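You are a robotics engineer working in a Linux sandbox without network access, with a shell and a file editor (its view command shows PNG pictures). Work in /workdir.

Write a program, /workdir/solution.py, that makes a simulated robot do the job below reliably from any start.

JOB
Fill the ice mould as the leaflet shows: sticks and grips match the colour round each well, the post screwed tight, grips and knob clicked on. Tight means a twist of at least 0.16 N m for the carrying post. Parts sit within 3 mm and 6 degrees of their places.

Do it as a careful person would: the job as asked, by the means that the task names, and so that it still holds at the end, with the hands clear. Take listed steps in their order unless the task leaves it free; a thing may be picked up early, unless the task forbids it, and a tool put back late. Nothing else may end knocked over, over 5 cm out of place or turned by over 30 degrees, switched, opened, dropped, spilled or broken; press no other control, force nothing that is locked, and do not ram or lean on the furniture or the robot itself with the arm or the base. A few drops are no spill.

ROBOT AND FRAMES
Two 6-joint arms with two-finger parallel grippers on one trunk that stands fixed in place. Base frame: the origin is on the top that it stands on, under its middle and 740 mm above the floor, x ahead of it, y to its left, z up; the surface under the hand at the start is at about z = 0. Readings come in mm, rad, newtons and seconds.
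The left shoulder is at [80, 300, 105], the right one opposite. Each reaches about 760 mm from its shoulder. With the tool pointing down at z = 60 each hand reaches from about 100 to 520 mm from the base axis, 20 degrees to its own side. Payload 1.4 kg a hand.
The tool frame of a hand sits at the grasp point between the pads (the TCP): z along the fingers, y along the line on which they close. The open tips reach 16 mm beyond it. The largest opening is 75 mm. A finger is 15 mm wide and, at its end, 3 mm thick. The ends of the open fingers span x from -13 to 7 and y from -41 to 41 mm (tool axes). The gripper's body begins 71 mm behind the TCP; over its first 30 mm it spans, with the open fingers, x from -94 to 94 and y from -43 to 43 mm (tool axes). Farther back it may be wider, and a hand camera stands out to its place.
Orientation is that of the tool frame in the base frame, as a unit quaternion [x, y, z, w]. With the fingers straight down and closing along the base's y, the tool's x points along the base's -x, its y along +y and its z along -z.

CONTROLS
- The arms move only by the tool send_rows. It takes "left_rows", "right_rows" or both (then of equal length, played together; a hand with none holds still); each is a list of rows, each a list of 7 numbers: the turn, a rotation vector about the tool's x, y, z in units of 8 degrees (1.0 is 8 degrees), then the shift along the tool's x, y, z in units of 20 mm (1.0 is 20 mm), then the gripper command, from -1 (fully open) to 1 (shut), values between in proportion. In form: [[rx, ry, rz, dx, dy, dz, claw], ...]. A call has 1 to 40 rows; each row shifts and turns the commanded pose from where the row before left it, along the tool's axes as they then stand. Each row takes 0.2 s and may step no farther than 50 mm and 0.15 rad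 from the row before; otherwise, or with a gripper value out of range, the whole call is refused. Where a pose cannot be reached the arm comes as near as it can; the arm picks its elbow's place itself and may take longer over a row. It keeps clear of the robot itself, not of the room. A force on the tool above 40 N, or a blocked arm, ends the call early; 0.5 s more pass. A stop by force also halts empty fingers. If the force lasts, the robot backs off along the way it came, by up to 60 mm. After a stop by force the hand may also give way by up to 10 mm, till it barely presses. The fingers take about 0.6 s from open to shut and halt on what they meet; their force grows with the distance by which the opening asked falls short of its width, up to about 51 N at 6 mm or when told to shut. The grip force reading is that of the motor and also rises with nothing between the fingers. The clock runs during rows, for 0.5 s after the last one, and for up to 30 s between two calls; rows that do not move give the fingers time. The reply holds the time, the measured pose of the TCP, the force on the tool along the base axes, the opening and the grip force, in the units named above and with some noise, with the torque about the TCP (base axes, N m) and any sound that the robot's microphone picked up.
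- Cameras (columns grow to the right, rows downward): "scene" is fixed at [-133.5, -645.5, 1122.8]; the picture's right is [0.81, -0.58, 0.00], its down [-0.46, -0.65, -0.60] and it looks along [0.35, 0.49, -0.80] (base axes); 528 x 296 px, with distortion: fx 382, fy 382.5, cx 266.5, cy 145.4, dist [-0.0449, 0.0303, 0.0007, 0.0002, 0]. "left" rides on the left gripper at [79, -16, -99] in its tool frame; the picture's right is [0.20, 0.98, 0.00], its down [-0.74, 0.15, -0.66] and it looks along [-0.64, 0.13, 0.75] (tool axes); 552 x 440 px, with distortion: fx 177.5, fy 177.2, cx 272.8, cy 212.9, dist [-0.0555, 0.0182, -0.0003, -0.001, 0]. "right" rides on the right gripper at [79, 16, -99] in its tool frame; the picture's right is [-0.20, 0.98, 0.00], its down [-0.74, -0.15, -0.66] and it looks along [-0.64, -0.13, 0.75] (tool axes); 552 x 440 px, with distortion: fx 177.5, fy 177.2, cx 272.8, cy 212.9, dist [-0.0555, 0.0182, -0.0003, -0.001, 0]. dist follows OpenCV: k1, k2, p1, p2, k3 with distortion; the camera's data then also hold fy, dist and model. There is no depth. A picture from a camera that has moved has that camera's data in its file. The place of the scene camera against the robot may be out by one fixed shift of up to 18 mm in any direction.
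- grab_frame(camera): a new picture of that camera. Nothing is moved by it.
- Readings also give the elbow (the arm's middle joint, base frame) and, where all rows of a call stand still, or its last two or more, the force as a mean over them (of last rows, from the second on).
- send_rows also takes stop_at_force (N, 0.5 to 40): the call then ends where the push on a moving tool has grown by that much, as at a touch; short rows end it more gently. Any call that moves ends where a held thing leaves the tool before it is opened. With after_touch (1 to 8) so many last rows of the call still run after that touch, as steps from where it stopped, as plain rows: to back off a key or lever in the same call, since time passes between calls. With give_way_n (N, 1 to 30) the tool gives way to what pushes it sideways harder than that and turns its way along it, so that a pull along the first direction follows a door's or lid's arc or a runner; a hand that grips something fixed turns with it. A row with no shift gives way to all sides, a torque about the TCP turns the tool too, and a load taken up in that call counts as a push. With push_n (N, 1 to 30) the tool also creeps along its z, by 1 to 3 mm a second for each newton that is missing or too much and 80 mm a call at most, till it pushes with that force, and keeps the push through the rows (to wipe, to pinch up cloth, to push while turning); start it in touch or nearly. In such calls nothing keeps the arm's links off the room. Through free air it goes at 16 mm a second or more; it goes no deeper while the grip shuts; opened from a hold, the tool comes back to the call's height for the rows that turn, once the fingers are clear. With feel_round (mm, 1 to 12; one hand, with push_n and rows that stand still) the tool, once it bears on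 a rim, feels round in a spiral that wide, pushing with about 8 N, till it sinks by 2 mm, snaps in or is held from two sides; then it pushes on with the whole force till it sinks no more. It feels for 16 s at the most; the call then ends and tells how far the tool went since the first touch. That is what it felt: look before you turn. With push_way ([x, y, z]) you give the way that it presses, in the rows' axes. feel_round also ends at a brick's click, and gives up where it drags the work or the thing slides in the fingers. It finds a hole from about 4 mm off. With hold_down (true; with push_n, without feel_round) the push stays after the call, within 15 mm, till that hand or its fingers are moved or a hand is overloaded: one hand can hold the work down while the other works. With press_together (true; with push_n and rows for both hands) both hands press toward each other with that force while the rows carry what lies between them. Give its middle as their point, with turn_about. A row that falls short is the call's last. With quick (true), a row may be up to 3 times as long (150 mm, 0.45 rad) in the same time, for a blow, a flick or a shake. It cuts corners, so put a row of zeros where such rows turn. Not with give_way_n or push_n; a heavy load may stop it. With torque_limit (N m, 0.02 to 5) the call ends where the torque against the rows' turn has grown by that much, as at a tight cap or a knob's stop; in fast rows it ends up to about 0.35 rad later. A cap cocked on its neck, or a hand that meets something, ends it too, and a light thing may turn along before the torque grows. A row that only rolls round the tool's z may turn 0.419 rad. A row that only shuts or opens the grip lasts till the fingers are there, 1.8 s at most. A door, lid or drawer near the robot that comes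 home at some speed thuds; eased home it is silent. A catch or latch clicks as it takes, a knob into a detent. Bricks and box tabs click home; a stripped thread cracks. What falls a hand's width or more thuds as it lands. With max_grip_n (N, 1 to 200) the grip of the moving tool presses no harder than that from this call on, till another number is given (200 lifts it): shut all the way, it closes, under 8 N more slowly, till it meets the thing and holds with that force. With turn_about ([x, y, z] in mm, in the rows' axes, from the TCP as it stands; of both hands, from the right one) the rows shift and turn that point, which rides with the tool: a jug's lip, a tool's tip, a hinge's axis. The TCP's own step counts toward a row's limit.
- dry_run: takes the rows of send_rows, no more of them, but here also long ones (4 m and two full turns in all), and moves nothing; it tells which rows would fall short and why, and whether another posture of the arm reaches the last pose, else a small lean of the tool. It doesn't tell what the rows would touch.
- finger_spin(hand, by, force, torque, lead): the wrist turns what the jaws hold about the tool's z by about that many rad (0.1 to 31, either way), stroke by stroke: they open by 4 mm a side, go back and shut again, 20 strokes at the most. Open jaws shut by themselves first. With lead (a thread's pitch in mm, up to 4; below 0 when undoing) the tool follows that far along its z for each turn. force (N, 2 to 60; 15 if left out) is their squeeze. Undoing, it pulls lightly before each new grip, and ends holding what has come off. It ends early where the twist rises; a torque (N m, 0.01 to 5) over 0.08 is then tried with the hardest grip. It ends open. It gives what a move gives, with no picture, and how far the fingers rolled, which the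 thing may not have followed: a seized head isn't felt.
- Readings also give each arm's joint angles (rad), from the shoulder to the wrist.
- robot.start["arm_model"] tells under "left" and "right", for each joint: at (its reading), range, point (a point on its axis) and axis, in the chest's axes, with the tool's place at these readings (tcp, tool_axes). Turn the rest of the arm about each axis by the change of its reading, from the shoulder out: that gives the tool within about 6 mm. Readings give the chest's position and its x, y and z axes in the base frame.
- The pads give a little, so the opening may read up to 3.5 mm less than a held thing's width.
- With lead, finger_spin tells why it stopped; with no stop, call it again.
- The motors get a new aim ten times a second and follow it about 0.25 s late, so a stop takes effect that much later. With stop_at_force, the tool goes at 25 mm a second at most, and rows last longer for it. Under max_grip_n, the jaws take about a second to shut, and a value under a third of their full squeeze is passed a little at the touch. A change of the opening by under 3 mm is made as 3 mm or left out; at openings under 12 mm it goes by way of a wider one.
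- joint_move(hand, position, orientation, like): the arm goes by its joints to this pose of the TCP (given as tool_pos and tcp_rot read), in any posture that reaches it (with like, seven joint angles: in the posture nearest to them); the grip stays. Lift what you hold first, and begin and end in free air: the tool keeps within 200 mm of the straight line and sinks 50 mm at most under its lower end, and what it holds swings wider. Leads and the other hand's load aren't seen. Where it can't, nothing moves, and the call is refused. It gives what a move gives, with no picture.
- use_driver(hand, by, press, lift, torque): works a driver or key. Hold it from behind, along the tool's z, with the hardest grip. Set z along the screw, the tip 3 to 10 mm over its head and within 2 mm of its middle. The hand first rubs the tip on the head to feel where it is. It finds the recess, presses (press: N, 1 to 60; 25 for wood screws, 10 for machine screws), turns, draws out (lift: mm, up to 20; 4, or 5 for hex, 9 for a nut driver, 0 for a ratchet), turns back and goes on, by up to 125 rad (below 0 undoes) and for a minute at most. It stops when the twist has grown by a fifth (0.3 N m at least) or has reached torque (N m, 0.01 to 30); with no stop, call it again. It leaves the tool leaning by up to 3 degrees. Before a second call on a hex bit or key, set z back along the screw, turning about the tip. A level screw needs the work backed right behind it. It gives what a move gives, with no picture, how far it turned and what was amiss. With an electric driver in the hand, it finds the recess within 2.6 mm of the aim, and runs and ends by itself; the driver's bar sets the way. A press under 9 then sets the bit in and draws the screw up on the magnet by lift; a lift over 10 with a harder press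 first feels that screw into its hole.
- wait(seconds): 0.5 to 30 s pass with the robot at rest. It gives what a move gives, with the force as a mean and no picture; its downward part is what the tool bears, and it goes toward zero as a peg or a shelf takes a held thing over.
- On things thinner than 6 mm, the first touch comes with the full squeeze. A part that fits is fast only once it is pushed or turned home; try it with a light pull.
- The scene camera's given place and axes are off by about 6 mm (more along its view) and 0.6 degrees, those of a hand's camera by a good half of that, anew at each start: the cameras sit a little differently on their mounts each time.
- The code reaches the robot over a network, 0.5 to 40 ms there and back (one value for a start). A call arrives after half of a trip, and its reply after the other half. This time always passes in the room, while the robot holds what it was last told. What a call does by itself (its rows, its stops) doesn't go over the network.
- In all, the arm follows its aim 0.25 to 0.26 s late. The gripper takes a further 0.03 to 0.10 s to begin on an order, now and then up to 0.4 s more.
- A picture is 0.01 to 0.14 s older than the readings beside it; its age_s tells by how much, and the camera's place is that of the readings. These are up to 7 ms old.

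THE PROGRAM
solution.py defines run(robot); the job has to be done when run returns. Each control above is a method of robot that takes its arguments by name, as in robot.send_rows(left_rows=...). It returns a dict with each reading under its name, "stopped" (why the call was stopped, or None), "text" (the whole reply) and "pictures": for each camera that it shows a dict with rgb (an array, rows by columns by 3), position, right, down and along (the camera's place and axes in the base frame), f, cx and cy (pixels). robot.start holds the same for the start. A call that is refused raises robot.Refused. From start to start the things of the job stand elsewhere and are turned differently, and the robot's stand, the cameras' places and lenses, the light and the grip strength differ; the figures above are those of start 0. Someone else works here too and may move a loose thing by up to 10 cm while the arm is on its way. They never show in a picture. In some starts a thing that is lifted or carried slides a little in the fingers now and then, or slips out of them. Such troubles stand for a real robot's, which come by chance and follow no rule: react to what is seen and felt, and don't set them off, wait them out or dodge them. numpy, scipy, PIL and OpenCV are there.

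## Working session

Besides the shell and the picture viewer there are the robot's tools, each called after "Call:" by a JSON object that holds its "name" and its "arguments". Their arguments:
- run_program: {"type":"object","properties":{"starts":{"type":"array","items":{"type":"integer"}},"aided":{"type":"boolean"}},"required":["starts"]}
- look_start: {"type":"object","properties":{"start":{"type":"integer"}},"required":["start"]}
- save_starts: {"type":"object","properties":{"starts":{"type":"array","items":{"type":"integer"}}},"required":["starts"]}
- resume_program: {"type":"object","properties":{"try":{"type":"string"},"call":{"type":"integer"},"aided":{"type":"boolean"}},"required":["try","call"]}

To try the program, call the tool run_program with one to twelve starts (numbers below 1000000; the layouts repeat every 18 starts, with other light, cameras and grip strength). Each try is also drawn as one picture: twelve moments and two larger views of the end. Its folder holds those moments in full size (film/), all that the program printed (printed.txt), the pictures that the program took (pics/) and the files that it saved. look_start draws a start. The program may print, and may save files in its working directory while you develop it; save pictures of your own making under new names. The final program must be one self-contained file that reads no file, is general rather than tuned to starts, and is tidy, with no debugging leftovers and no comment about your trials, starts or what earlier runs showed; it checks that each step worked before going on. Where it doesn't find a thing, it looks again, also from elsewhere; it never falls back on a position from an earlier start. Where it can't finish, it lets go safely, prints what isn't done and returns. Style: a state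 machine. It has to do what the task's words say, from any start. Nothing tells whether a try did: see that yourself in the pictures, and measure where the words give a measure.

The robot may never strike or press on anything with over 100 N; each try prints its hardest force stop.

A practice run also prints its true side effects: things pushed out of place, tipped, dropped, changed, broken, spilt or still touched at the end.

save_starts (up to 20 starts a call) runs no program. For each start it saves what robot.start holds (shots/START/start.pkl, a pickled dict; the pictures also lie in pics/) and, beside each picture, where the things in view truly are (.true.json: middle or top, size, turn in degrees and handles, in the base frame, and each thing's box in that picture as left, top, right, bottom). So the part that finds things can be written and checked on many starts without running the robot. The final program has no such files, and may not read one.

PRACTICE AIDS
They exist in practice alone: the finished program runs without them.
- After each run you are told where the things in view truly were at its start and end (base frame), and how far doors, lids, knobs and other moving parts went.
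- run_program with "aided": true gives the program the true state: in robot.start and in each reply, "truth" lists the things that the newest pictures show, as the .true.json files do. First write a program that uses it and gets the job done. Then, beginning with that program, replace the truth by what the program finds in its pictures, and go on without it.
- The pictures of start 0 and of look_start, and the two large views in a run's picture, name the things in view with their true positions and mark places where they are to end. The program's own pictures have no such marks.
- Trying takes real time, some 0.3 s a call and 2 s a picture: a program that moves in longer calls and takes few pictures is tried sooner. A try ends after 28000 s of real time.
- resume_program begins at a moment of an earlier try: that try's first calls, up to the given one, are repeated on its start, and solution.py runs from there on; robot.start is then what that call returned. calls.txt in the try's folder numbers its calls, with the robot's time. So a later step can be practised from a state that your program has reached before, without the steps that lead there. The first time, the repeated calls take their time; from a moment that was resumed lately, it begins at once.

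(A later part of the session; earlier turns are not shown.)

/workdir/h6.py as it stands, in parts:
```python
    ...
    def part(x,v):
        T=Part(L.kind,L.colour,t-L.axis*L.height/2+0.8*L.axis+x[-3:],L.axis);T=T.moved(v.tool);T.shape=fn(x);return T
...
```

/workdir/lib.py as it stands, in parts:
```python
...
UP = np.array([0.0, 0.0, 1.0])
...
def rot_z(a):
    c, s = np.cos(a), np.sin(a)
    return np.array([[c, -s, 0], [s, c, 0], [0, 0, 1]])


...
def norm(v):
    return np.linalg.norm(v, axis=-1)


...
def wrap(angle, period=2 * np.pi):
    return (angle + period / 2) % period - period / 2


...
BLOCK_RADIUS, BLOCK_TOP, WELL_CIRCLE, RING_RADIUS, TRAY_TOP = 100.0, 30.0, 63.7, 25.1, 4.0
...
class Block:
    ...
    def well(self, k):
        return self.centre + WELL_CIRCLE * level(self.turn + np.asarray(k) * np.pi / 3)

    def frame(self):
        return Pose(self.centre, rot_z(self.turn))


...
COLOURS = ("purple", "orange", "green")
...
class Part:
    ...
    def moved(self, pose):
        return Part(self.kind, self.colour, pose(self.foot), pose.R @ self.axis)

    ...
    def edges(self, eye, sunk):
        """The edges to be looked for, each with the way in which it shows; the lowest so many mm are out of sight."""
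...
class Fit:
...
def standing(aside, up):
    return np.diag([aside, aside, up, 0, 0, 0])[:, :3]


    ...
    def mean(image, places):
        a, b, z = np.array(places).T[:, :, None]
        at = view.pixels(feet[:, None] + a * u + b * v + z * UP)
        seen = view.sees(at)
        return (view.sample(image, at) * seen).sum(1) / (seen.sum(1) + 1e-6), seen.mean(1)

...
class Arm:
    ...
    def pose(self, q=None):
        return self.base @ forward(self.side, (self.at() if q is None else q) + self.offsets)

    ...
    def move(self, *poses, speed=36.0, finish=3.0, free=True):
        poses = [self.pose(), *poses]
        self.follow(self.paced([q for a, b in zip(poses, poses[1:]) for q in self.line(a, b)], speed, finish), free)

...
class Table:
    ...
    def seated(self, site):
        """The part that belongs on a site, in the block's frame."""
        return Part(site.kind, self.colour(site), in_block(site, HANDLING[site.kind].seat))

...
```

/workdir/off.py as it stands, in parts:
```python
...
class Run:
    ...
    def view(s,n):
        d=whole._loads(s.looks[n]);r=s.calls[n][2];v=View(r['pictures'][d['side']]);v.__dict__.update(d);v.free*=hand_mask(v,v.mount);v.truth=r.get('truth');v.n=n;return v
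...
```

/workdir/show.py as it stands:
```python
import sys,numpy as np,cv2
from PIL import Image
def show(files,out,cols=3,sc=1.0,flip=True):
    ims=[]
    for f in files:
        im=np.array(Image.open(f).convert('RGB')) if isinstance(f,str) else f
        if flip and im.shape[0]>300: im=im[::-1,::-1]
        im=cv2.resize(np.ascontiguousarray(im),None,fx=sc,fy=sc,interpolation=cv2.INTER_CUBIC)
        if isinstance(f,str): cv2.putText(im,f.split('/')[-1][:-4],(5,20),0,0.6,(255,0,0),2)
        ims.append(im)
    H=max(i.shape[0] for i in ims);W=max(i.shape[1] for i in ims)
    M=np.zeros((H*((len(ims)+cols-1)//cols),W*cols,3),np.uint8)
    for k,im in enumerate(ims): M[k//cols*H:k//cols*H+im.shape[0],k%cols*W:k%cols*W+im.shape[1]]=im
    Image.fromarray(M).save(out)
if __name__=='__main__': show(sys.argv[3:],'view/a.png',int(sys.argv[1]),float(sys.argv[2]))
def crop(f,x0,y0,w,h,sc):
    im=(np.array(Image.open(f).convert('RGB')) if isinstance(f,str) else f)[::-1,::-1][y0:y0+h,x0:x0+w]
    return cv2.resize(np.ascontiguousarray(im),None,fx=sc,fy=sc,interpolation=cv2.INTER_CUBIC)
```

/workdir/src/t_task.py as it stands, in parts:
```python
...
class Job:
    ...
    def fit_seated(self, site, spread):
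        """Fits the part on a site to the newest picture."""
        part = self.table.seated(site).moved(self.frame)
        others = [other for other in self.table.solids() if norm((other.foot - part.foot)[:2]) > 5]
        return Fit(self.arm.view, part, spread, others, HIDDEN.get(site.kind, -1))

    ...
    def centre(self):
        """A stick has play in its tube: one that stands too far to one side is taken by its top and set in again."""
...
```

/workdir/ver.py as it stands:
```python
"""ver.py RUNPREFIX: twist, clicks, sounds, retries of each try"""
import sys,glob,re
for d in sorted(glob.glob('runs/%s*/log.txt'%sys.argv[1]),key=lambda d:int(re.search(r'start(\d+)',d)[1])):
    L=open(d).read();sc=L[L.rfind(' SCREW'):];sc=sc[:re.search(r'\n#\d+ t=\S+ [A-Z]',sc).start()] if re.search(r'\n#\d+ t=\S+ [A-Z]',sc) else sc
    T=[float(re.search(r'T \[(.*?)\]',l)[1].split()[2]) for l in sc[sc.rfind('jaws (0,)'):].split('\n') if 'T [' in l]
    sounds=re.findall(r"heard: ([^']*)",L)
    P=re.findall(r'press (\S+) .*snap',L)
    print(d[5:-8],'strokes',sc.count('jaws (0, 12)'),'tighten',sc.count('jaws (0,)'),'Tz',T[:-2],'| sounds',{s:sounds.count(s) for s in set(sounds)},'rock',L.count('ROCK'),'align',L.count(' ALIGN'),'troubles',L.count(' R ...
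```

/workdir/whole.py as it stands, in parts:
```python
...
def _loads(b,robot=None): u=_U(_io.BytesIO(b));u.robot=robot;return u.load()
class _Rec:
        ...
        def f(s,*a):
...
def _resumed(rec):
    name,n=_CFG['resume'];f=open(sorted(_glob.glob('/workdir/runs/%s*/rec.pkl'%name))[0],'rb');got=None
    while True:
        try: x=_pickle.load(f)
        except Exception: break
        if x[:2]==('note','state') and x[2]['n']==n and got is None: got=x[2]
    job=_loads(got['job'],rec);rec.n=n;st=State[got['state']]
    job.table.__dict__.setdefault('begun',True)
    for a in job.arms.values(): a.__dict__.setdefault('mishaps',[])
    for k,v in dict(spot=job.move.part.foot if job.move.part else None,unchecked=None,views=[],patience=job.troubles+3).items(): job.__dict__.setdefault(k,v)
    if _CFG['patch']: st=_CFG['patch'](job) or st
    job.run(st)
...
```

Call:
{"name": "run_program", "arguments": {"starts": [146,137,84,85,86,87,88,89,90,91,93,94], "aided": true}}

```text
start 146: the program ran to its end; ended at 849 s after 738 calls; force stops 0; side effects: none; picture: runs/042_start146/film.png
truly, at the start (base frame, mm): freezer block middle [255.0, -143.0, 22.0], turned -86.0 degrees; mould tube middle [162.0, 185.0, 29.0], turned -90.0 degrees; cucumber stick middle [297.0, 35.0, 34.0], turned -90.0 degrees; mould tube middle [162.0, 110.0, 29.0], turned -90.0 degrees; carrot stick middle [297.0, 185.0, 34.0], turned -90.0 degrees; mould tube middle [162.0, 35.0, 29.0], turned -90.0 degrees; beetroot stick middle [357.0, 110.0, 34.0], turned -90.0 degrees; mould tube middle [222.0, 185.0, 29.0], turned -90.0 degrees; cucumber stick middle [357.0, 185.0, 34.0], turned -90.0 degrees; mould tube middle [222.0, 110.0, 29.0], turned -90.0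 degrees; carrot stick middle [357.0, 35.0, 34.0], turned -90.0 degrees; mould tube middle [222.0, 35.0, 29.0], turned -90.0 degrees; beetroot stick middle [297.0, 110.0, 34.0], turned -90.0 degrees; carrying post middle [345.0, -384.0, 61.0], turned -92.0 degrees; carrying knob middle [342.0, -479.0, 20.0], turned -92.0 degrees; green grip middle [224.0, -430.0, 29.0], turned -92.0 degrees
truly, at the end (base frame, mm): freezer block middle [255.0, -143.0, 22.0], turned -86.0 degrees; mould tube middle [202.0, -179.0, 35.0], turned -126.0 degrees; cucumber stick middle [251.0, -79.0, 44.0], turned -104.0 degrees; mould tube middle [197.0, -115.0, 35.0], turned -65.0 degrees; carrot stick middle [313.0, -170.0, 44.0], turned -172.0 degrees; mould tube middle [260.0, -207.0, 35.0], turned -87.0 degrees; beetroot stick middle [309.0, -108.0, 44.0], turned -134.0 degrees; mould tube middle [308.0, -107.0, 35.0], turned 164.0 degrees; cucumber stick middle [260.0, -206.0, 44.0], turned -119.0 degrees; mould tube middle [250.0, -80.0, 35.0], turned -108.0 degrees; carrot stick middle [197.0, -117.0, 44.0], turned -100.0 degrees; mould tube middle [313.0, -170.0, 35.0], turned 166.0 degrees; beetroot stick middle [202.0, -179.0, 44.0], turned -112.0 degrees; carrying post middle [255.0, -143.0, 85.0], turned -31.0 degrees; carrying knob middle [255.0, -143.0, 144.0], turned -20.0 degrees; green grip middle [260.0, -207.0, 76.0], turned -15.0 degrees
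The mould is filled.
real 1706 s, cpu 50 s, 738 calls, sim 849 s

start 137: the program ran to its end; ended at 787 s after 618 calls; force stops 0; side effects: none; picture: runs/042_start137/film.png
truly, at the start (base frame, mm): freezer block middle [313.0, -59.0, 22.0], turned -84.0 degrees; mould tube middle [212.0, 285.0, 29.0], turned -90.0 degrees; cucumber stick middle [347.0, 135.0, 34.0], turned -90.0 degrees; mould tube middle [212.0, 210.0, 29.0], turned -90.0 degrees; carrot stick middle [347.0, 285.0, 34.0], turned -90.0 degrees; mould tube middle [212.0, 135.0, 29.0], turned -90.0 degrees; beetroot stick middle [407.0, 210.0, 34.0], turned -90.0 degrees; mould tube middle [272.0, 285.0, 29.0], turned -90.0 degrees; cucumber stick middle [407.0, 285.0, 34.0], turned -90.0 degrees; mould tube middle [272.0, 210.0, 29.0], turned -90.0 degrees; carrot stick middle [407.0, 135.0, 34.0], turned -90.0 degrees; mould tube middle [272.0, 135.0, 29.0], turned -90.0 degrees; beetroot stick middle [347.0, 210.0, 34.0], turned -90.0 degrees; carrying post middle [391.0, -266.0, 61.0], turned -89.0 degrees; carrying knob middle [393.0, -361.0, 20.0], turned -89.0 degrees; green grip middle [272.0, -318.0, 29.0], turned -89.0 degrees
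truly, at the end (base frame, mm): freezer block middle [313.0, -59.0, 22.0], turned -84.0 degrees; mould tube middle [320.0, -123.0, 35.0], turned 177.0 degrees; cucumber stick middle [320.0, -124.0, 44.0], turned -127.0 degrees; mould tube middle [371.0, -85.0, 35.0], turned -123.0 degrees; carrot stick middle [374.0, -85.0, 44.0], turned -137.0 degrees; mould tube middle [364.0, -21.0, 35.0], turned -160.0 degrees; beetroot stick middle [365.0, -22.0, 44.0], turned -122.0 degrees; mould tube middle [261.0, -97.0, 35.0], turned -94.0 degrees; cucumber stick middle [305.0, 5.0, 44.0], turned -136.0 degrees; mould tube middle [254.0, -34.0, 35.0], turned -92.0 degrees; carrot stick middle [255.0, -34.0, 44.0], turned -130.0 degrees; mould tube middle [306.0, 4.0, 35.0], turned -119.0 degrees; beetroot stick middle [261.0, -99.0, 44.0], turned -134.0 degrees; carrying post middle [313.0, -59.0, 85.0], turned -63.0 degrees; carrying knob middle [313.0, -59.0, 144.0], turned -34.0 degrees; green grip middle [320.0, -123.0, 76.0], turned -35.0 degrees
The mould is filled.
real 1661 s, cpu 45 s, 618 calls, sim 787 s

start 84: the program ran to its end; ended at 820 s after 661 calls; force stops 0; side effects: none; picture: runs/042_start84/film.png
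truly, at the start (base frame, mm): freezer block middle [293.0, 8.0, 22.0], turned -86.0 degrees; mould tube middle [214.0, 358.0, 29.0], turned -93.0 degrees; cucumber stick middle [342.0, 201.0, 34.0], turned -93.0 degrees; mould tube middle [211.0, 283.0, 29.0], turned -93.0 degrees; carrot stick middle [349.0, 351.0, 34.0], turned -93.0 degrees; mould tube middle [207.0, 208.0, 29.0], turned -93.0 degrees; beetroot stick middle [405.0, 273.0, 34.0], turned -93.0 degrees; mould tube middle [274.0, 355.0, 29.0], turned -93.0 degrees; cucumber stick middle [409.0, 348.0, 34.0], turned -93.0 degrees; mould tube middle [271.0, 280.0, 29.0], turned -93.0 degrees; carrot stick middle [402.0, 199.0, 34.0], turned -93.0 degrees; mould tube middle [267.0, 205.0, 29.0], turned -93.0 degrees; beetroot stick middle [346.0, 276.0, 34.0], turned -93.0 degrees; carrying post middle [403.0, -225.0, 61.0], turned -90.0 degrees; carrying knob middle [403.0, -320.0, 20.0], turned -90.0 degrees; green grip middle [283.0, -275.0, 29.0], turned -90.0 degrees
truly, at the end (base frame, mm): freezer block middle [293.0, 8.0, 22.0], turned -86.0 degrees; mould tube middle [297.0, -56.0, 35.0], turned 151.0 degrees; cucumber stick middle [298.0, -56.0, 44.0], turned -131.0 degrees; mould tube middle [350.0, -20.0, 35.0], turned -39.0 degrees; carrot stick middle [351.0, -20.0, 44.0], turned -157.0 degrees; mould tube middle [345.0, 44.0, 35.0], turned -43.0 degrees; beetroot stick middle [239.0, -30.0, 44.0], turned -149.0 degrees; mould tube middle [288.0, 73.0, 35.0], turned -48.0 degrees; cucumber stick middle [287.0, 73.0, 44.0], turned -140.0 degrees; mould tube middle [239.0, -28.0, 35.0], turned 147.0 degrees; carrot stick middle [235.0, 34.0, 44.0], turned -154.0 degrees; mould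 tube middle [235.0, 36.0, 35.0], turned 129.0 degrees; beetroot stick middle [344.0, 45.0, 44.0], turned -137.0 degrees; carrying post middle [293.0, 8.0, 85.0], turned -52.0 degrees; carrying knob middle [293.0, 8.0, 144.0], turned -32.0 degrees; green grip middle [297.0, -56.0, 76.0], turned -49.0 degrees
PICK: the tube stands a little aside
The mould is filled.
real 1651 s, cpu 51 s, 661 calls, sim 820 s

start 85: the program ran to its end; ended at 894 s after 721 calls; force stops 0; side effects: none; picture: runs/042_start85/film.png
truly, at the start (base frame, mm): freezer block middle [295.0, -44.0, 22.0], turned -95.0 degrees; mould tube middle [212.0, 285.0, 29.0], turned -90.0 degrees; cucumber stick middle [347.0, 135.0, 34.0], turned -90.0 degrees; mould tube middle [212.0, 210.0, 29.0], turned -90.0 degrees; carrot stick middle [347.0, 285.0, 34.0], turned -90.0 degrees; beetroot stick middle [407.0, 210.0, 34.0], turned -90.0 degrees; mould tube middle [272.0, 285.0, 29.0], turned -90.0 degrees; cucumber stick middle [407.0, 285.0, 34.0], turned -90.0 degrees; mould tube middle [272.0, 210.0, 29.0], turned -90.0 degrees; carrot stick middle [407.0, 135.0, 34.0], turned -90.0 degrees; beetroot stick middle [347.0, 210.0, 34.0], turned -90.0 degrees; carrying post middle [400.0, -259.0, 61.0], turned -95.0 degrees; carrying knob middle [391.0, -354.0, 20.0], turned -95.0 degrees; green grip middle [276.0, -297.0, 29.0], turned -95.0 degrees; orange grip middle [209.0, -366.0, 29.0], turned -95.0 degrees; purple grip middle [224.0, -217.0, 29.0], turned -95.0 degrees
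truly, at the end (base frame, mm): freezer block middle [295.0, -44.0, 22.0], turned -96.0 degrees; mould tube middle [347.0, -81.0, 35.0], turned -169.0 degrees; cucumber stick middle [289.0, -107.0, 44.0], turned -133.0 degrees; mould tube middle [289.0, -107.0, 35.0], turned -162.0 degrees; carrot stick middle [348.0, -82.0, 44.0], turned -113.0 degrees; mould tube middle [237.0, -71.0, 35.0], turned -34.0 degrees; beetroot stick middle [237.0, -70.0, 44.0], turned -140.0 degrees; mould tube middle [353.0, -17.0, 35.0], turned -92.0 degrees; cucumber stick middle [302.0, 20.0, 44.0], turned -138.0 degrees; mould tube middle [301.0, 19.0, 35.0], turned -162.0 degrees; carrot stick middle [244.0, -6.0, 44.0], turned -131.0 degrees; mould tube middle [244.0, -6.0, 35.0], turned -91.0 degrees; beetroot stick middle [353.0, -18.0, 44.0], turned -136.0 degrees; carrying post middle [295.0, -44.0, 85.0], turned -61.0 degrees; carrying knob middle [295.0, -44.0, 144.0], turned -39.0 degrees; green grip middle [289.0, -107.0, 76.0], turned -55.0 degrees
PICK: the green grip isn't where it was
The mould is filled.
real 1779 s, cpu 52 s, 721 calls, sim 894 s

start 86: the program ran to its end; ended at 783 s after 592 calls; force stops 0; side effects: none; picture: runs/042_start86/film.png
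truly, at the start (base frame, mm): freezer block middle [369.0, -148.0, 22.0], turned -91.0 degrees; mould tube middle [262.0, 185.0, 29.0], turned -90.0 degrees; cucumber stick middle [397.0, 35.0, 34.0], turned -90.0 degrees; mould tube middle [262.0, 110.0, 29.0], turned -90.0 degrees; carrot stick middle [397.0, 185.0, 34.0], turned -90.0 degrees; mould tube middle [262.0, 35.0, 29.0], turned -90.0 degrees; beetroot stick middle [457.0, 110.0, 34.0], turned -90.0 degrees; mould tube middle [322.0, 185.0, 29.0], turned -90.0 degrees; cucumber stick middle [457.0, 185.0, 34.0], turned -90.0 degrees; mould tube middle [322.0, 110.0, 29.0], turned -90.0 degrees; carrot stick middle [457.0, 35.0, 34.0], turned -90.0 degrees; mould tube middle [322.0, 35.0, 29.0], turned -90.0 degrees; beetroot stick middle [397.0, 110.0, 34.0], turned -90.0 degrees; carrying post middle [429.0, -398.0, 61.0], turned -97.0 degrees; carrying knob middle [417.0, -492.0, 20.0], turned -97.0 degrees; green grip middle [303.0, -433.0, 29.0], turned -97.0 degrees
truly, at the end (base frame, mm): freezer block middle [369.0, -148.0, 22.0], turned -91.0 degrees; mould tube middle [424.0, -118.0, 35.0], turned -154.0 degrees; cucumber stick middle [368.0, -212.0, 44.0], turned -118.0 degrees; mould tube middle [312.0, -179.0, 35.0], turned -64.0 degrees; carrot stick middle [314.0, -117.0, 44.0], turned -130.0 degrees; mould tube middle [423.0, -181.0, 35.0], turned 170.0 degrees; beetroot stick middle [313.0, -180.0, 44.0], turned -126.0 degrees; mould tube middle [370.0, -84.0, 35.0], turned -172.0 degrees; cucumber stick middle [370.0, -84.0, 44.0], turned -125.0 degrees; mould tube middle [314.0, -116.0, 35.0], turned -93.0 degrees; carrot stick middle [423.0, -181.0, 44.0], turned -66.0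 degrees; mould tube middle [367.0, -212.0, 35.0], turned -68.0 degrees; beetroot stick middle [426.0, -118.0, 44.0], turned -109.0 degrees; carrying post middle [369.0, -148.0, 85.0], turned -63.0 degrees; carrying knob middle [369.0, -148.0, 144.0], turned -44.0 degrees; green grip middle [367.0, -212.0, 76.0], turned -54.0 degrees
The mould is filled.
real 1587 s, cpu 45 s, 592 calls, sim 783 s

start 87: the program ran to its end; ended at 764 s after 601 calls; force stops 0; side effects: none; picture: runs/042_start87/film.png
truly, at the start (base frame, mm): freezer block middle [313.0, 45.0, 22.0], turned -83.0 degrees; mould tube middle [212.0, 385.0, 29.0], turned -90.0 degrees; cucumber stick middle [347.0, 235.0, 34.0], turned -90.0 degrees; mould tube middle [212.0, 310.0, 29.0], turned -90.0 degrees; carrot stick middle [347.0, 385.0, 34.0], turned -90.0 degrees; mould tube middle [212.0, 235.0, 29.0], turned -90.0 degrees; beetroot stick middle [407.0, 310.0, 34.0], turned -90.0 degrees; mould tube middle [272.0, 385.0, 29.0], turned -90.0 degrees; cucumber stick middle [407.0, 385.0, 34.0], turned -90.0 degrees; mould tube middle [272.0, 310.0, 29.0], turned -90.0 degrees; carrot stick middle [407.0, 235.0, 34.0], turned -90.0 degrees; mould tube middle [272.0, 235.0, 29.0], turned -90.0 degrees; beetroot stick middle [347.0, 310.0, 34.0], turned -90.0 degrees; carrying post middle [389.0, -186.0, 61.0], turned -87.0 degrees; carrying knob middle [394.0, -281.0, 20.0], turned -87.0 degrees; green grip middle [272.0, -243.0, 29.0], turned -87.0 degrees
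truly, at the end (base frame, mm): freezer block middle [313.0, 45.0, 22.0], turned -83.0 degrees; mould tube middle [363.0, 84.0, 35.0], turned 73.0 degrees; cucumber stick middle [322.0, -19.0, 44.0], turned -136.0 degrees; mould tube middle [371.0, 21.0, 35.0], turned -138.0 degrees; carrot stick middle [373.0, 21.0, 44.0], turned -118.0 degrees; mould tube middle [321.0, -18.0, 35.0], turned -155.0 degrees; beetroot stick middle [263.0, 6.0, 44.0], turned -150.0 degrees; mould tube middle [253.0, 70.0, 35.0], turned -160.0 degrees; cucumber stick middle [305.0, 109.0, 44.0], turned -141.0 degrees; mould tube middle [261.0, 6.0, 35.0], turned -86.0 degrees; carrot stick middle [254.0, 70.0, 44.0], turned -131.0 degrees; mould tube middle [304.0, 109.0, 35.0], turned -162.0 degrees; beetroot stick middle [362.0, 85.0, 44.0], turned -136.0 degrees; carrying post middle [313.0, 45.0, 85.0], turned -43.0 degrees; carrying knob middle [313.0, 45.0, 144.0], turned -34.0 degrees; green grip middle [321.0, -18.0, 76.0], turned -40.0 degrees
The mould is filled.
real 1522 s, cpu 41 s, 601 calls, sim 764 s

start 88: the program ran to its end; ended at 789 s after 597 calls; force stops 0; side effects: none; picture: runs/042_start88/film.png
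truly, at the start (base frame, mm): freezer block middle [384.0, 1.0, 22.0], turned -102.0 degrees; mould tube middle [265.0, 357.0, 29.0], turned -94.0 degrees; cucumber stick middle [389.0, 199.0, 34.0], turned -94.0 degrees; mould tube middle [260.0, 283.0, 29.0], turned -94.0 degrees; carrot stick middle [399.0, 349.0, 34.0], turned -94.0 degrees; mould tube middle [255.0, 208.0, 29.0], turned -94.0 degrees; beetroot stick middle [454.0, 270.0, 34.0], turned -94.0 degrees; mould tube middle [324.0, 354.0, 29.0], turned -94.0 degrees; cucumber stick middle [459.0, 345.0, 34.0], turned -94.0 degrees; mould tube middle [320.0, 279.0, 29.0], turned -94.0 degrees; carrot stick middle [449.0, 195.0, 34.0], turned -94.0 degrees; mould tube middle [315.0, 204.0, 29.0], turned -94.0 degrees; beetroot stick middle [394.0, 274.0, 34.0], turned -94.0 degrees; carrying post middle [454.0, -214.0, 61.0], turned -89.0 degrees; carrying knob middle [455.0, -309.0, 20.0], turned -89.0 degrees; green grip middle [335.0, -265.0, 29.0], turned -89.0 degrees
truly, at the end (base frame, mm): freezer block middle [384.0, 1.0, 22.0], turned -102.0 degrees; mould tube middle [371.0, -62.0, 35.0], turned 171.0 degrees; cucumber stick middle [372.0, -62.0, 44.0], turned -100.0 degrees; mould tube middle [432.0, -42.0, 35.0], turned -137.0 degrees; carrot stick middle [433.0, -41.0, 44.0], turned -139.0 degrees; mould tube middle [445.0, 20.0, 35.0], turned -80.0 degrees; beetroot stick middle [323.0, -18.0, 44.0], turned -141.0 degrees; mould tube middle [336.0, 43.0, 35.0], turned -147.0 degrees; cucumber stick middle [398.0, 64.0, 44.0], turned -136.0 degrees; mould tube middle [397.0, 63.0, 35.0], turned 170.0 degrees; carrot stick middle [336.0, 44.0, 44.0], turned -120.0 degrees; mould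 tube middle [323.0, -19.0, 35.0], turned -53.0 degrees; beetroot stick middle [446.0, 21.0, 44.0], turned -153.0 degrees; carrying post middle [384.0, 1.0, 85.0], turned -59.0 degrees; carrying knob middle [384.0, 1.0, 144.0], turned -46.0 degrees; green grip middle [371.0, -62.0, 76.0], turned -60.0 degrees
The mould is filled.
real 1623 s, cpu 44 s, 597 calls, sim 789 s

start 89: the program ran to its end; ended at 912 s after 716 calls; force stops 0; side effects: none; picture: runs/042_start89/film.png
truly, at the start (base frame, mm): freezer block middle [344.0, 3.0, 22.0], turned -82.0 degrees; mould tube middle [273.0, 362.0, 29.0], turned -98.0 degrees; cucumber stick middle [385.0, 194.0, 34.0], turned -98.0 degrees; mould tube middle [262.0, 288.0, 29.0], turned -98.0 degrees; carrot stick middle [407.0, 342.0, 34.0], turned -98.0 degrees; mould tube middle [251.0, 213.0, 29.0], turned -98.0 degrees; beetroot stick middle [455.0, 259.0, 34.0], turned -98.0 degrees; mould tube middle [332.0, 353.0, 29.0], turned -98.0 degrees; cucumber stick middle [466.0, 333.0, 34.0], turned -98.0 degrees; mould tube middle [321.0, 279.0, 29.0], turned -98.0 degrees; carrot stick middle [444.0, 185.0, 34.0], turned -98.0 degrees; mould tube middle [311.0, 205.0, 29.0], turned -98.0 degrees; beetroot stick middle [396.0, 268.0, 34.0], turned -98.0 degrees; carrying post middle [408.0, -208.0, 61.0], turned -84.0 degrees; carrying knob middle [418.0, -302.0, 20.0], turned -84.0 degrees; green grip middle [294.0, -270.0, 29.0], turned -84.0 degrees
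truly, at the end (base frame, mm): freezer block middle [344.0, 3.0, 22.0], turned -82.0 degrees; mould tube middle [394.0, 43.0, 35.0], turned -98.0 degrees; cucumber stick middle [353.0, -60.0, 44.0], turned -135.0 degrees; mould tube middle [403.0, -21.0, 35.0], turned -139.0 degrees; mould tube middle [353.0, -61.0, 35.0], turned -132.0 degrees; beetroot stick middle [295.0, -35.0, 44.0], turned -145.0 degrees; mould tube middle [285.0, 27.0, 35.0], turned -148.0 degrees; cucumber stick middle [336.0, 67.0, 44.0], turned -143.0 degrees; mould tube middle [293.0, -36.0, 35.0], turned -68.0 degrees; carrot stick middle [285.0, 26.0, 44.0], turned -134.0 degrees; mould tube middle [336.0, 67.0, 35.0], turned -145.0 degrees; beetroot stick middle [395.0, 43.0, 44.0], turned -137.0 degrees; carrying post middle [344.0, 3.0, 85.0], turned -47.0 degrees; carrying knob middle [344.0, 3.0, 144.0], turned -36.0 degrees; green grip middle [353.0, -61.0, 76.0], turned -51.0 degrees; orange grip middle [403.0, -21.0, 76.0], turned 4.0 degrees
The mould is filled.
real 1798 s, cpu 49 s, 716 calls, sim 912 s

start 90: the program ran to its end; ended at 868 s after 664 calls; force stops 0; side effects: none; picture: runs/042_start90/film.png
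truly, at the start (base frame, mm): freezer block middle [353.0, -12.0, 22.0], turned -84.0 degrees; mould tube middle [262.0, 335.0, 29.0], turned -90.0 degrees; cucumber stick middle [397.0, 185.0, 34.0], turned -90.0 degrees; mould tube middle [262.0, 260.0, 29.0], turned -90.0 degrees; carrot stick middle [397.0, 335.0, 34.0], turned -90.0 degrees; mould tube middle [262.0, 185.0, 29.0], turned -90.0 degrees; beetroot stick middle [457.0, 260.0, 34.0], turned -90.0 degrees; mould tube middle [322.0, 335.0, 29.0], turned -90.0 degrees; cucumber stick middle [457.0, 335.0, 34.0], turned -90.0 degrees; mould tube middle [322.0, 260.0, 29.0], turned -90.0 degrees; carrot stick middle [457.0, 185.0, 34.0], turned -90.0 degrees; mould tube middle [322.0, 185.0, 29.0], turned -90.0 degrees; beetroot stick middle [397.0, 260.0, 34.0], turned -90.0 degrees; carrying post middle [444.0, -209.0, 61.0], turned -90.0 degrees; carrying knob middle [443.0, -304.0, 20.0], turned -90.0 degrees; green grip middle [323.0, -258.0, 29.0], turned -90.0 degrees
truly, at the end (base frame, mm): freezer block middle [353.0, -12.0, 22.0], turned -84.0 degrees; mould tube middle [411.0, -37.0, 35.0], turned 149.0 degrees; cucumber stick middle [360.0, -75.0, 44.0], turned -137.0 degrees; mould tube middle [360.0, -75.0, 35.0], turned -134.0 degrees; mould tube middle [404.0, 26.0, 35.0], turned -47.0 degrees; beetroot stick middle [301.0, -49.0, 44.0], turned -74.0 degrees; mould tube middle [301.0, -49.0, 35.0], turned 142.0 degrees; cucumber stick middle [347.0, 52.0, 44.0], turned 150.0 degrees; mould tube middle [346.0, 52.0, 35.0], turned -26.0 degrees; carrot stick middle [296.0, 14.0, 44.0], turned -59.0 degrees; mould tube middle [294.0, 14.0, 35.0], turned -91.0 degrees; beetroot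 stick middle [406.0, 25.0, 44.0], turned -129.0 degrees; carrying post middle [353.0, -12.0, 85.0], turned -47.0 degrees; carrying knob middle [353.0, -12.0, 144.0], turned -44.0 degrees; green grip middle [360.0, -75.0, 76.0], turned -61.0 degrees; orange grip middle [411.0, -37.0, 76.0], turned -48.0 degrees
PICK: the tube stands a little aside
The mould is filled.
real 1783 s, cpu 48 s, 664 calls, sim 868 s

start 91: the program ran to its end; ended at 781 s after 983 calls; force stops 0; side effects: none; picture: runs/042_start91/film.png
truly, at the start (base frame, mm): freezer block middle [288.0, -51.0, 22.0], turned -96.0 degrees; mould tube middle [162.0, 285.0, 29.0], turned -90.0 degrees; cucumber stick middle [297.0, 135.0, 34.0], turned -90.0 degrees; mould tube middle [162.0, 210.0, 29.0], turned -90.0 degrees; carrot stick middle [297.0, 285.0, 34.0], turned -90.0 degrees; mould tube middle [162.0, 135.0, 29.0], turned -90.0 degrees; beetroot stick middle [357.0, 210.0, 34.0], turned -90.0 degrees; mould tube middle [222.0, 285.0, 29.0], turned -90.0 degrees; cucumber stick middle [357.0, 285.0, 34.0], turned -90.0 degrees; mould tube middle [222.0, 210.0, 29.0], turned -90.0 degrees; carrot stick middle [357.0, 135.0, 34.0], turned -90.0 degrees; mould tube middle [222.0, 135.0, 29.0], turned -90.0 degrees; beetroot stick middle [297.0, 210.0, 34.0], turned -90.0 degrees; carrying post middle [351.0, -287.0, 61.0], turned -93.0 degrees; carrying knob middle [346.0, -382.0, 20.0], turned -93.0 degrees; green grip middle [228.0, -331.0, 29.0], turned -93.0 degrees
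truly, at the end (base frame, mm): freezer block middle [288.0, -51.0, 22.0], turned -96.0 degrees; mould tube middle [345.0, -24.0, 35.0], turned -115.0 degrees; cucumber stick middle [282.0, -115.0, 44.0], turned -130.0 degrees; mould tube middle [339.0, -88.0, 35.0], turned -106.0 degrees; mould tube middle [293.0, 13.0, 35.0], turned -151.0 degrees; beetroot stick middle [228.0, -76.0, 44.0], turned -139.0 degrees; mould tube middle [281.0, -114.0, 35.0], turned -177.0 degrees; cucumber stick middle [294.0, 13.0, 44.0], turned -135.0 degrees; mould tube middle [229.0, -77.0, 35.0], turned -76.0 degrees; carrot stick middle [235.0, -14.0, 44.0], turned -120.0 degrees; mould tube middle [235.0, -14.0, 35.0], turned -79.0 degrees; beetroot stick middle [346.0, -24.0, 44.0], turned -131.0 degrees; carrying post middle [288.0, -51.0, 85.0], turned -42.0 degrees; carrying knob middle [288.0, -51.0, 144.0], turned -32.0 degrees; green grip middle [281.0, -114.0, 76.0], turned -25.0 degrees; orange grip middle [339.0, -88.0, 76.0], turned 10.0 degrees
The mould is filled.
real 1702 s, cpu 49 s, 983 calls, sim 781 s

start 93: the program ran to its end; ended at 848 s after 682 calls; force stops 0; side effects: none; picture: runs/042_start93/film.png
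truly, at the start (base frame, mm): freezer block middle [374.0, 10.0, 22.0], turned -96.0 degrees; mould tube middle [262.0, 335.0, 29.0], turned -90.0 degrees; cucumber stick middle [397.0, 185.0, 34.0], turned -90.0 degrees; mould tube middle [262.0, 260.0, 29.0], turned -90.0 degrees; carrot stick middle [397.0, 335.0, 34.0], turned -90.0 degrees; mould tube middle [262.0, 185.0, 29.0], turned -90.0 degrees; beetroot stick middle [457.0, 260.0, 34.0], turned -90.0 degrees; mould tube middle [322.0, 335.0, 29.0], turned -90.0 degrees; cucumber stick middle [457.0, 335.0, 34.0], turned -90.0 degrees; mould tube middle [322.0, 260.0, 29.0], turned -90.0 degrees; carrot stick middle [457.0, 185.0, 34.0], turned -90.0 degrees; mould tube middle [322.0, 185.0, 29.0], turned -90.0 degrees; beetroot stick middle [397.0, 260.0, 34.0], turned -90.0 degrees; carrying post middle [438.0, -240.0, 61.0], turned -96.0 degrees; carrying knob middle [429.0, -335.0, 20.0], turned -96.0 degrees; green grip middle [314.0, -278.0, 29.0], turned -96.0 degrees
truly, at the end (base frame, mm): freezer block middle [374.0, 10.0, 22.0], turned -96.0 degrees; mould tube middle [426.0, -28.0, 35.0], turned -130.0 degrees; cucumber stick middle [367.0, -56.0, 44.0], turned -142.0 degrees; mould tube middle [367.0, -54.0, 35.0], turned -161.0 degrees; mould tube middle [432.0, 37.0, 35.0], turned -60.0 degrees; beetroot stick middle [315.0, -16.0, 44.0], turned -132.0 degrees; mould tube middle [380.0, 73.0, 35.0], turned 179.0 degrees; cucumber stick middle [380.0, 73.0, 44.0], turned -131.0 degrees; mould tube middle [315.0, -17.0, 35.0], turned -69.0 degrees; carrot stick middle [323.0, 48.0, 44.0], turned -120.0 degrees; mould tube middle [323.0, 47.0, 35.0], turned -113.0 degrees; beetroot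 stick middle [431.0, 37.0, 44.0], turned -140.0 degrees; carrying post middle [374.0, 10.0, 85.0], turned -49.0 degrees; carrying knob middle [374.0, 10.0, 144.0], turned -45.0 degrees; green grip middle [367.0, -54.0, 76.0], turned -61.0 degrees; orange grip middle [426.0, -28.0, 76.0], turned -25.0 degrees
The mould is filled.
real 1755 s, cpu 46 s, 682 calls, sim 848 s

start 94: the program ran to its end; ended at 956 s after 776 calls; force stops 0; side effects: none; picture: runs/042_start94/film.png
truly, at the start (base frame, mm): freezer block middle [371.0, -97.0, 22.0], turned -92.0 degrees; mould tube middle [266.0, 254.0, 29.0], turned -95.0 degrees; cucumber stick middle [389.0, 94.0, 34.0], turned -95.0 degrees; mould tube middle [261.0, 179.0, 29.0], turned -95.0 degrees; carrot stick middle [401.0, 243.0, 34.0], turned -95.0 degrees; mould tube middle [255.0, 104.0, 29.0], turned -95.0 degrees; beetroot stick middle [455.0, 164.0, 34.0], turned -95.0 degrees; mould tube middle [326.0, 249.0, 29.0], turned -95.0 degrees; cucumber stick middle [461.0, 239.0, 34.0], turned -95.0 degrees; mould tube middle [320.0, 174.0, 29.0], turned -95.0 degrees; carrot stick middle [449.0, 89.0, 34.0], turned -95.0 degrees; mould tube middle [314.0, 100.0, 29.0], turned -95.0 degrees; beetroot stick middle [395.0, 169.0, 34.0], turned -95.0 degrees; carrying post middle [439.0, -337.0, 61.0], turned -92.0 degrees; carrying knob middle [435.0, -432.0, 20.0], turned -92.0 degrees; green grip middle [317.0, -382.0, 29.0], turned -92.0 degrees
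truly, at the end (base frame, mm): freezer block middle [371.0, -97.0, 22.0], turned -92.0 degrees; mould tube middle [369.0, -160.0, 35.0], turned -104.0 degrees; cucumber stick middle [370.0, -160.0, 44.0], turned -79.0 degrees; mould tube middle [427.0, -67.0, 35.0], turned -178.0 degrees; carrot stick middle [426.0, -130.0, 44.0], turned 178.0 degrees; mould tube middle [426.0, -131.0, 35.0], turned 177.0 degrees; beetroot stick middle [316.0, -128.0, 44.0], turned -138.0 degrees; mould tube middle [315.0, -127.0, 35.0], turned -91.0 degrees; cucumber stick middle [373.0, -33.0, 44.0], turned -135.0 degrees; mould tube middle [373.0, -32.0, 35.0], turned -160.0 degrees; carrot stick middle [316.0, -62.0, 44.0], turned -120.0 degrees; mould tube middle [316.0, -62.0, 35.0], turned -87.0 degrees; beetroot stick middle [427.0, -66.0, 44.0], turned -119.0 degrees; carrying post middle [371.0, -97.0, 85.0], turned -53.0 degrees; carrying knob middle [371.0, -97.0, 144.0], turned -38.0 degrees; green grip middle [369.0, -160.0, 76.0], turned -48.0 degrees
The mould is filled.
real 1949 s, cpu 57 s, 776 calls, sim 956 s
```

```bash
cd /workdir && export OMP_NUM_THREADS=1 && python3 q_bias.py 042 | cut -c1-150; python3 q_catch.py 042 | head -22; python3 q_net.py 042; python3 q_end.py 042; python3 ver.py 042 | cut -c1-170
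```

```text
('grip', 'right') 72 13 caught 0.21 true-seen [-0.91  0.1  -0.39] sd [0.64 0.54 0.48] seen [0.73 0.17] tilt 0.5 lean 20 corr lean/far -0.28 -0.61
('knob', 'right') 12 12 caught 0.00 true-seen [-0.14  0.13 -0.7 ] sd [0.37 0.48 0.49] seen [-0.63 -0.03] tilt 0.4 lean 23 corr lean/far -0.15 0.07
('post', 'right') 12 12 caught 0.00 true-seen [ 0.16  0.13 -1.59] sd [0.74 0.56 0.94] seen [0.32 0.29] tilt 0.5 lean 22 corr lean/far 0.3 -0.2
('stick', 'left') 70 70 caught 0.00 true-seen [-0.41  0.26 -0.42] sd [1.16 0.66 1.15] seen [-0.15 -0.05] tilt 1.4 lean 24 corr lean/far 0.21 0.08
('tube', 'left') 67 67 caught 0.24 true-seen [ 0.13  0.02 -0.9 ] sd [0.59 0.63 0.5 ] seen [-0.25 -0.09] tilt 0.5 lean 21 corr lean/far 0.27 -0.31
('tube', 'right') 5 5 caught 0.00 true-seen [ 0.62 -0.01 -1.25] sd [0.4  0.51 0.44] seen [0.35 0.19] tilt 0.2 lean 19 corr lean/far 0.93 -0.92
72 caught 0.20833333333333334
caught
 tube moved                        n 15 mean [ 0.72 -0.06] sd [0.72 0.64]
 tube tilt                         n 15 mean [2.47] sd [2.12]
 true grip above                   n  2 mean [ 0.36 -1.11] sd [0.12 1.22]
 true grip - tube above            n  2 mean [ 0.03 -0.67] sd [0.52 1.51]
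 true grip low                     n  2 mean [ 0.33 -0.44] sd [0.4  0.29]
 seen above                        n 15 mean [ 0.78  0.18 48.37] sd [0.69 0.66 1.31]
 arm low                           n 15 mean [ 1.18  0.33 29.04] sd [1.   1.02 0.57]
 true-seen above                   n  2 mean [-0.54 -0.58] sd [0.02 0.31]
 lean, turn                        n 15 mean [19.1   0.84] sd [3.8  6.36]
free
 tube moved                        n 57 mean [-0.25 -0.09] sd [0.58 0.49]
 tube tilt                         n 57 mean [0.09] sd [0.28]
 true grip above                   n 11 mean [-0.55  0.18] sd [0.78 0.93]
 true grip - tube above            n 11 mean [-0.62  0.13] sd [0.59 0.78]
 true grip low                     n 11 mean [0.12 0.29] sd [0.78 0.47]
 seen above                        n 57 mean [ 0.72  0.17 48.55] sd [0.64 0.65 1.2 ]
 arm low                           n 57 mean [ 0.99  0.23 24.02] sd [0.6  1.18 1.22]
 true-seen above                   n 11 mean [-1.07 -0.05] sd [0.59 0.51]
 lean, turn                        n 57 mean [20.87  0.01] sd [3.33 7.61]
before, base                       n 72 mean [0.24 0.16] sd [0.88 0.73] p50/90/100 [0.92 1.85 2.78]
before, stick heading              n 72 mean [0.07 0.3 ] sd [0.87 0.73] p50/90/100 [0.92 1.85 2.78]
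change, grip heading, no rock      n 57 mean [-0.14 -0.25] sd [0.45 0.47] p50/90/100 [0.   1.   1.41]
change, grip heading, 1 rock       n 14 mean [ 0.04 -0.2 ] sd [0.75 0.68] p50/90/100 [1.   1.41 2.24]
change, grip heading, 2+ rocks     n  1 mean [ 0.62 -0.78] sd [0. 0.] p50/90/100 [1. 1. 1.]
end, base                          n 72 mean [ 0.35 -0.08] sd [0.89 0.89] p50/90/100 [1.11 2.03 2.78]
run means sd [0.34 0.35] within [0.8  0.65]
72
stick first sd [0.86 0.74] [0.9  1.37 1.66 2.15 2.53] over 2.7: 0
tube first sd [0.48 0.52] [0.63 0.86 1.11 1.27 1.67] over 2.7: 0
stick end sd [0.89 0.89] [1.11 1.65 2.03 2.17 2.78] over 2.7: 1
tube end sd [0.49 0.51] [0.65 0.85 1.05 1.25 1.34] over 2.7: 0
first stick-tube [(0.0, 13), (1.0, 42), (1.4, 12), (2.0, 2), (2.2, 1), (3.0, 2)]
end stick-tube [(0.0, 13), (1.0, 29), (1.4, 16), (2.0, 9), (2.2, 4), (3.0, 1)]
tilts Counter({0.0: 72}) Counter({0.0: 72})
corr [np.float64(0.84), np.float64(0.78)] change sd [0.5  0.56]
well centred first 49 end [0.81 1.16 1.65 2.01 2.11]
042_start84 strokes 7 tighten 1 Tz [0.14, 0.33] | sounds {'snap': 7} rock 4 align 23 troubles 1 checks 23
042_start85 strokes 8 tighten 1 Tz [0.13, 0.39] | sounds {'snap': 7} rock 5 align 27 troubles 1 checks 27
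042_start86 strokes 7 tighten 1 Tz [0.16, 0.35, 0.36] | sounds {'snap': 7} rock 1 align 22 troubles 0 checks 22
042_start87 strokes 7 tighten 1 Tz [0.18, 0.33, 0.39] | sounds {'snap': 7} rock 2 align 21 troubles 0 checks 22
042_start88 strokes 12 tighten 1 Tz [0.19, 0.41] | sounds {'snap': 7} rock 4 align 20 troubles 0 checks 20
042_start89 strokes 13 tighten 1 Tz [0.12, 0.38, 0.41] | sounds {'snap': 7} rock 1 align 26 troubles 0 checks 26
042_start90 strokes 9 tighten 1 Tz [0.13, 0.26, 0.33, 0.35] | sounds {'snap': 7} rock 3 align 25 troubles 1 checks 25
042_start91 strokes 7 tighten 1 Tz [0.14, 0.33, 0.42] | sounds {'snap': 7} rock 1 align 21 troubles 0 checks 22
042_start93 strokes 10 tighten 1 Tz [0.12, 0.26, 0.27, 0.26, 0.28, 0.32, 0.38] | sounds {'snap': 7} rock 3 align 25 troubles 0 checks 25
042_start94 strokes 10 tighten 1 Tz [0.15, 0.3, 0.62] | sounds {'snap': 7} rock 3 align 29 troubles 0 checks 29
042_start137 strokes 7 tighten 1 Tz [0.17, 0.36] | sounds {'snap': 7} rock 3 align 22 troubles 0 checks 22
042_start146 strokes 8 tighten 1 Tz [0.13, 0.24, 0.4] | sounds {'snap': 7} rock 3 align 23 troubles 0 checks 24
```

```bash
cd /workdir && export OMP_NUM_THREADS=1 && python3 q_catch.py 038 039 040 042 >/dev/null; python3 - <<'E'
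import numpy as np
np.set_printoptions(precision=2,suppress=True,linewidth=200)
x=np.load('/tmp/catch.npy');c=x[:,19]>2
for col,name,edges in((11,'seen x',[-3,-1,-.5,0,.5,1,1.5,3]),(12,'seen y',[-3,-.8,-.3,.3,.8,3]),(17,'lean',[0,15,19,23,27,50]),(0,'tube x',[-3,-.6,-.2,.2,.6,3])):
    print(name)
    for a,b in zip(edges,edges[1:]):
        m=(x[:,col]>=a)&(x[:,col]<b)
        if m.sum(): print('  %5.1f..%4.1f n%3d caught %.2f  tube moved (caught) %s  (free) %s'%(a,b,m.sum(),c[m].mean(),np.nanmean((x[:,2:4]-x[:,:2])[m&c],0) if (m&c).any() else '',np.nanmean((x[:,2:4]-x[:,:2])[m&~c],0) if (m&~c).any() else ''))
y=x[-72:];print(y[y[:,19]>2][:,[0,1,2,3,4,11,12,14,15,16,17,18,19]])
E
```

```text
seen x
   -3.0..-1.0 n 34 caught 0.59  tube moved (caught) [ 1.04 -0.23]  (free) [-0.35 -0.21]
   -1.0..-0.5 n 50 caught 0.60  tube moved (caught) [ 0.9  -0.24]  (free) [-0.29 -0.18]
   -0.5.. 0.0 n 55 caught 0.44  tube moved (caught) [ 0.77 -0.12]  (free) [-0.44 -0.16]
    0.0.. 0.5 n 44 caught 0.25  tube moved (caught) [ 0.58 -0.21]  (free) [-0.23 -0.1 ]
    0.5.. 1.0 n 39 caught 0.33  tube moved (caught) [ 0.68 -0.09]  (free) [-0.44 -0.05]
    1.0.. 1.5 n 20 caught 0.30  tube moved (caught) [ 0.64 -0.28]  (free) [-0.25  0.05]
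    1.5.. 3.0 n 10 caught 0.20  tube moved (caught) [ 1.49 -0.79]  (free) [-0.1  -0.08]
seen y
   -3.0..-0.8 n 28 caught 0.54  tube moved (caught) [ 0.59 -0.13]  (free) [-0.22  0.12]
   -0.8..-0.3 n 41 caught 0.37  tube moved (caught) [ 0.79 -0.29]  (free) [-0.15 -0.14]
   -0.3.. 0.3 n 98 caught 0.42  tube moved (caught) [ 0.95 -0.16]  (free) [-0.35 -0.12]
    0.3.. 0.8 n 53 caught 0.42  tube moved (caught) [ 0.69 -0.21]  (free) [-0.36  0.03]
    0.8.. 3.0 n 32 caught 0.41  tube moved (caught) [ 1.03 -0.3 ]  (free) [-0.51 -0.44]
lean
    0.0..15.0 n 53 caught 0.74  tube moved (caught) [ 0.66 -0.17]  (free) [-0.19 -0.1 ]
   15.0..19.0 n 10 caught 0.30  tube moved (caught) [ 0.7  -0.24]  (free) [ 0.12 -0.08]
   19.0..23.0 n156 caught 0.37  tube moved (caught) [ 0.96 -0.21]  (free) [-0.39 -0.12]
   23.0..27.0 n 17 caught 0.24  tube moved (caught) [ 0.85 -0.3 ]  (free) [-0.42 -0.16]
   27.0..50.0 n 16 caught 0.12  tube moved (caught) [ 0.71 -0.32]  (free) [-0.15 -0.03]
tube x
   -3.0..-0.6 n 31 caught 0.45  tube moved (caught) [ 1.51 -0.17]  (free) [0.17 0.02]
   -0.6..-0.2 n 34 caught 0.38  tube moved (caught) [ 1.1  -0.17]  (free) [-0.17 -0.11]
   -0.2.. 0.2 n 62 caught 0.40  tube moved (caught) [ 1.02 -0.27]  (free) [-0.34 -0.23]
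    0.2.. 0.6 n 65 caught 0.42  tube moved (caught) [ 0.61 -0.22]  (free) [-0.33 -0.04]
    0.6.. 3.0 n 60 caught 0.45  tube moved (caught) [ 0.4  -0.15]  (free) [-0.65 -0.12]
[[  0.36   0.64   0.9   -0.2    3.    -0.21   0.21   2.38   1.04  29.21  21.72   6.31   4.  ]
 [ -0.07  -0.73   0.77  -1.28   2.     1.     0.37   0.86   1.28  29.57  21.78  -0.2    4.  ]
 [  0.36   0.22   1.74   0.53   3.     1.23  -0.01   1.19   0.42  29.62  13.74  -6.6    4.  ]
 [  0.16   0.7    1.5    0.26   5.     1.62   0.8    2.37  -1.89  28.93  21.69  13.31   4.  ]
 [  0.63   1.15   0.63   1.15   1.     0.82  -0.38  -1.41  -0.1   29.31  13.75   0.1    4.  ]
 [ -0.11   1.34   0.42   0.49   2.     1.35  -0.14   0.88   0.53  28.95  13.7   -0.06   4.  ]
 [ -0.62   0.15   1.6    0.4    7.    -0.21  -0.22   2.14   0.24  29.13  21.75  -0.     4.  ]
 [  0.73  -0.14   1.36   0.63   3.     0.81  -1.44   1.66   0.84  29.45  13.87   0.07   4.  ]
 [  0.05  -0.21   0.05  -0.21   2.     0.42   0.34  -0.16   0.7   29.62  13.6   -0.11   6.  ]
 [ -0.3    1.14   0.22   0.28   0.     1.14  -0.63   1.33   1.35  27.67  21.71  -0.18   4.  ]
 [ -0.52   0.08   0.2    0.78   3.     0.62   0.67   1.61  -1.07  29.06  22.09   0.04   4.  ]
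 [ -0.63   0.11   0.17   0.71   0.    -0.1    0.25   1.69   1.74  29.11  21.72  -0.51   4.  ]
 [  1.08   0.78   0.14   1.11   0.     0.71   0.71   0.6    1.4   29.12  21.79 -13.2    4.  ]
 [  0.61  -0.8    1.24  -0.02   0.     0.1    0.76   0.43  -0.43  27.75  21.71  13.47   4.  ]
 [ -0.1    1.18   1.54   0.03   6.     2.34   1.36   2.16  -1.06  29.05  21.94   0.2    4.  ]]
```

```bash
cd /workdir && export OMP_NUM_THREADS=1 && cat > q_seen.py <<'E'
"""q_seen.py RUNPREFIX..: what CENTRE saw against the truth, in the camera's direction"""
from off import *
import os
rows=[];keep=[]
for d in sorted(sum((glob.glob('runs/%s*'%p) for p in sys.argv[1:]),[])):
    R=Run(os.path.basename(d));st=R.states
    Tend=R.calls[max(R.calls)][2]['truth'];bl=[t for t in Tend if 'block' in t['name']][0]
    for i,s in enumerate(st[:-1]):
        if s['state']!='CENTRE': continue
        j=whole._loads(s['job']);n=max(k for k in R.looks if k<=s['n']);v=j.arm.view=R.view(n);site=j.move.site;f=j.fit_seated(site,standing(2,.05))
        B=j.table.block;tb=Block(*bl['centre'][:2],B.turn+wrap(np.radians(bl['yaw']+120)-B.turn,np.pi/3))
        W=tb.centre[:2]+(tb.well(np.arange(6))-tb.centre)[:,:2]*64/WELL_CIRCLE
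        U=np.array([min([np.array(t['centre'][:2])-w for t in Tend if 'tube' in t['name']],key=norm) for w in W]);dd=np.clip(U[norm(U)<5].mean(0),-.5,.5)*.7
        t=min([np.array(t['centre'][:2])-W[site.well] for t in v.truth if 'stick' in t['name']],key=norm)-dd
        if norm(t)>7: continue
        ray=f.part.foot+60*UP-v.pose.p;H=rot_z(-np.arctan2(ray[1],ray[0]))[:2,:2]
        o=(f.part.foot-j.table.seated(site).moved(j.frame).foot)[:2]
        rows.append([*(H@o),*(H@t),COLOURS.index(f.part.colour),f.agreed,np.degrees(np.arctan2(-ray[2],norm(ray[:2]))),*(H@j.frame.R[:2,2]*1000),*np.sqrt(np.diag(H@f.covariance[:2,:2]@H.T)),(j.frame.p[2]-30),np.cos(np.arctan2(ray[1],ray[0])-B.turn-site.well*np.pi/3)]);keep.append((d[5:],n,site.well))
x=np.array(rows);e=x[:,2:4]-x[:,:2];pickle.dump((x,keep),open('/tmp/seen.pkl','wb'))
print(len(x),'true-seen',e.mean(0),e.std(0),'seen sd',x[:,:2].std(0),'slope',[np.polyfit(x[:,k],x[:,2+k],1).round(2) for k in(0,1)])
for c in range(3): m=x[:,4]==c;print(COLOURS[c],m.sum(),e[m].mean(0),e[m].std(0))
for k,l in((5,'agreed'),(6,'elev'),(7,'tilt x'),(8,'tilt y'),(9,'sig x'),(11,'dz'),(12,'far')): print(l,x[:,k].mean().round(2),x[:,k].std().round(2),[np.corrcoef(x[:,k],e[:,a])[0,1].round(2) for a in(0,1)])
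for k in np.argsort(-norm(e))[:8]: print(keep[k],x[k])
E
python3 q_seen.py 038 039 040 042
```

```text
394 true-seen [0.06 0.3 ] [0.59 0.39] seen sd [1.4  0.89] slope [array([0.91, 0.09]), array([1.05, 0.31])]
purple 133 [-0.04  0.33] [0.54 0.33]
orange 117 [0.5  0.27] [0.46 0.47]
green 144 [-0.22  0.3 ] [0.5  0.37]
agreed 0.85 0.08 [np.float64(0.46), np.float64(0.01)]
elev 45.05 5.22 [np.float64(0.09), np.float64(0.08)]
tilt x 1.4 2.7 [np.float64(0.34), np.float64(-0.16)]
tilt y -0.12 2.73 [np.float64(-0.03), np.float64(0.02)]
sig x 0.22 0.02 [np.float64(-0.06), np.float64(-0.02)]
dz -0.06 0.48 [np.float64(0.14), np.float64(0.11)]
far -0.02 0.64 [np.float64(-0.04), np.float64(0.18)]
('042_start88', 324, 5) [-0.61  0.7   0.82  1.66  1.    0.92 42.18  3.01 -0.77  0.3   0.29  0.06  0.96]
('038_start62', 301, 0) [-1.69  0.03 -0.05 -0.24  1.    0.94 43.86  0.09 -1.48  0.21  0.13  0.68  0.26]
('038_start64', 316, 5) [ 1.06 -0.26  1.39  1.33  1.    0.94 46.3  -0.54 -0.13  0.2   0.16  0.26  0.95]
('039_start70', 329, 5) [-0.69 -0.74  0.52  0.2   1.    0.94 41.39  2.15 -1.11  0.32  0.3   0.55  0.97]
('039_start70', 424, 3) [-0.83 -0.81  0.7  -0.85  0.    0.84 43.64  6.79  1.96  0.23  0.14  0.3  -0.52]
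('039_start67', 448, 2) [-0.28 -0.22  0.73  0.89  1.    0.95 51.6   4.56  2.1   0.2   0.14 -0.07 -0.99]
('042_start137', 334, 0) [ 0.8   1.01  1.74  2.17  1.    0.95 46.9   1.53 -1.78  0.19  0.13  0.37  0.93]
('039_start73', 452, 5) [-1.74  0.51 -1.63  1.98  1.    0.95 44.2   4.69  0.59  0.23  0.22  1.08  0.96]
```

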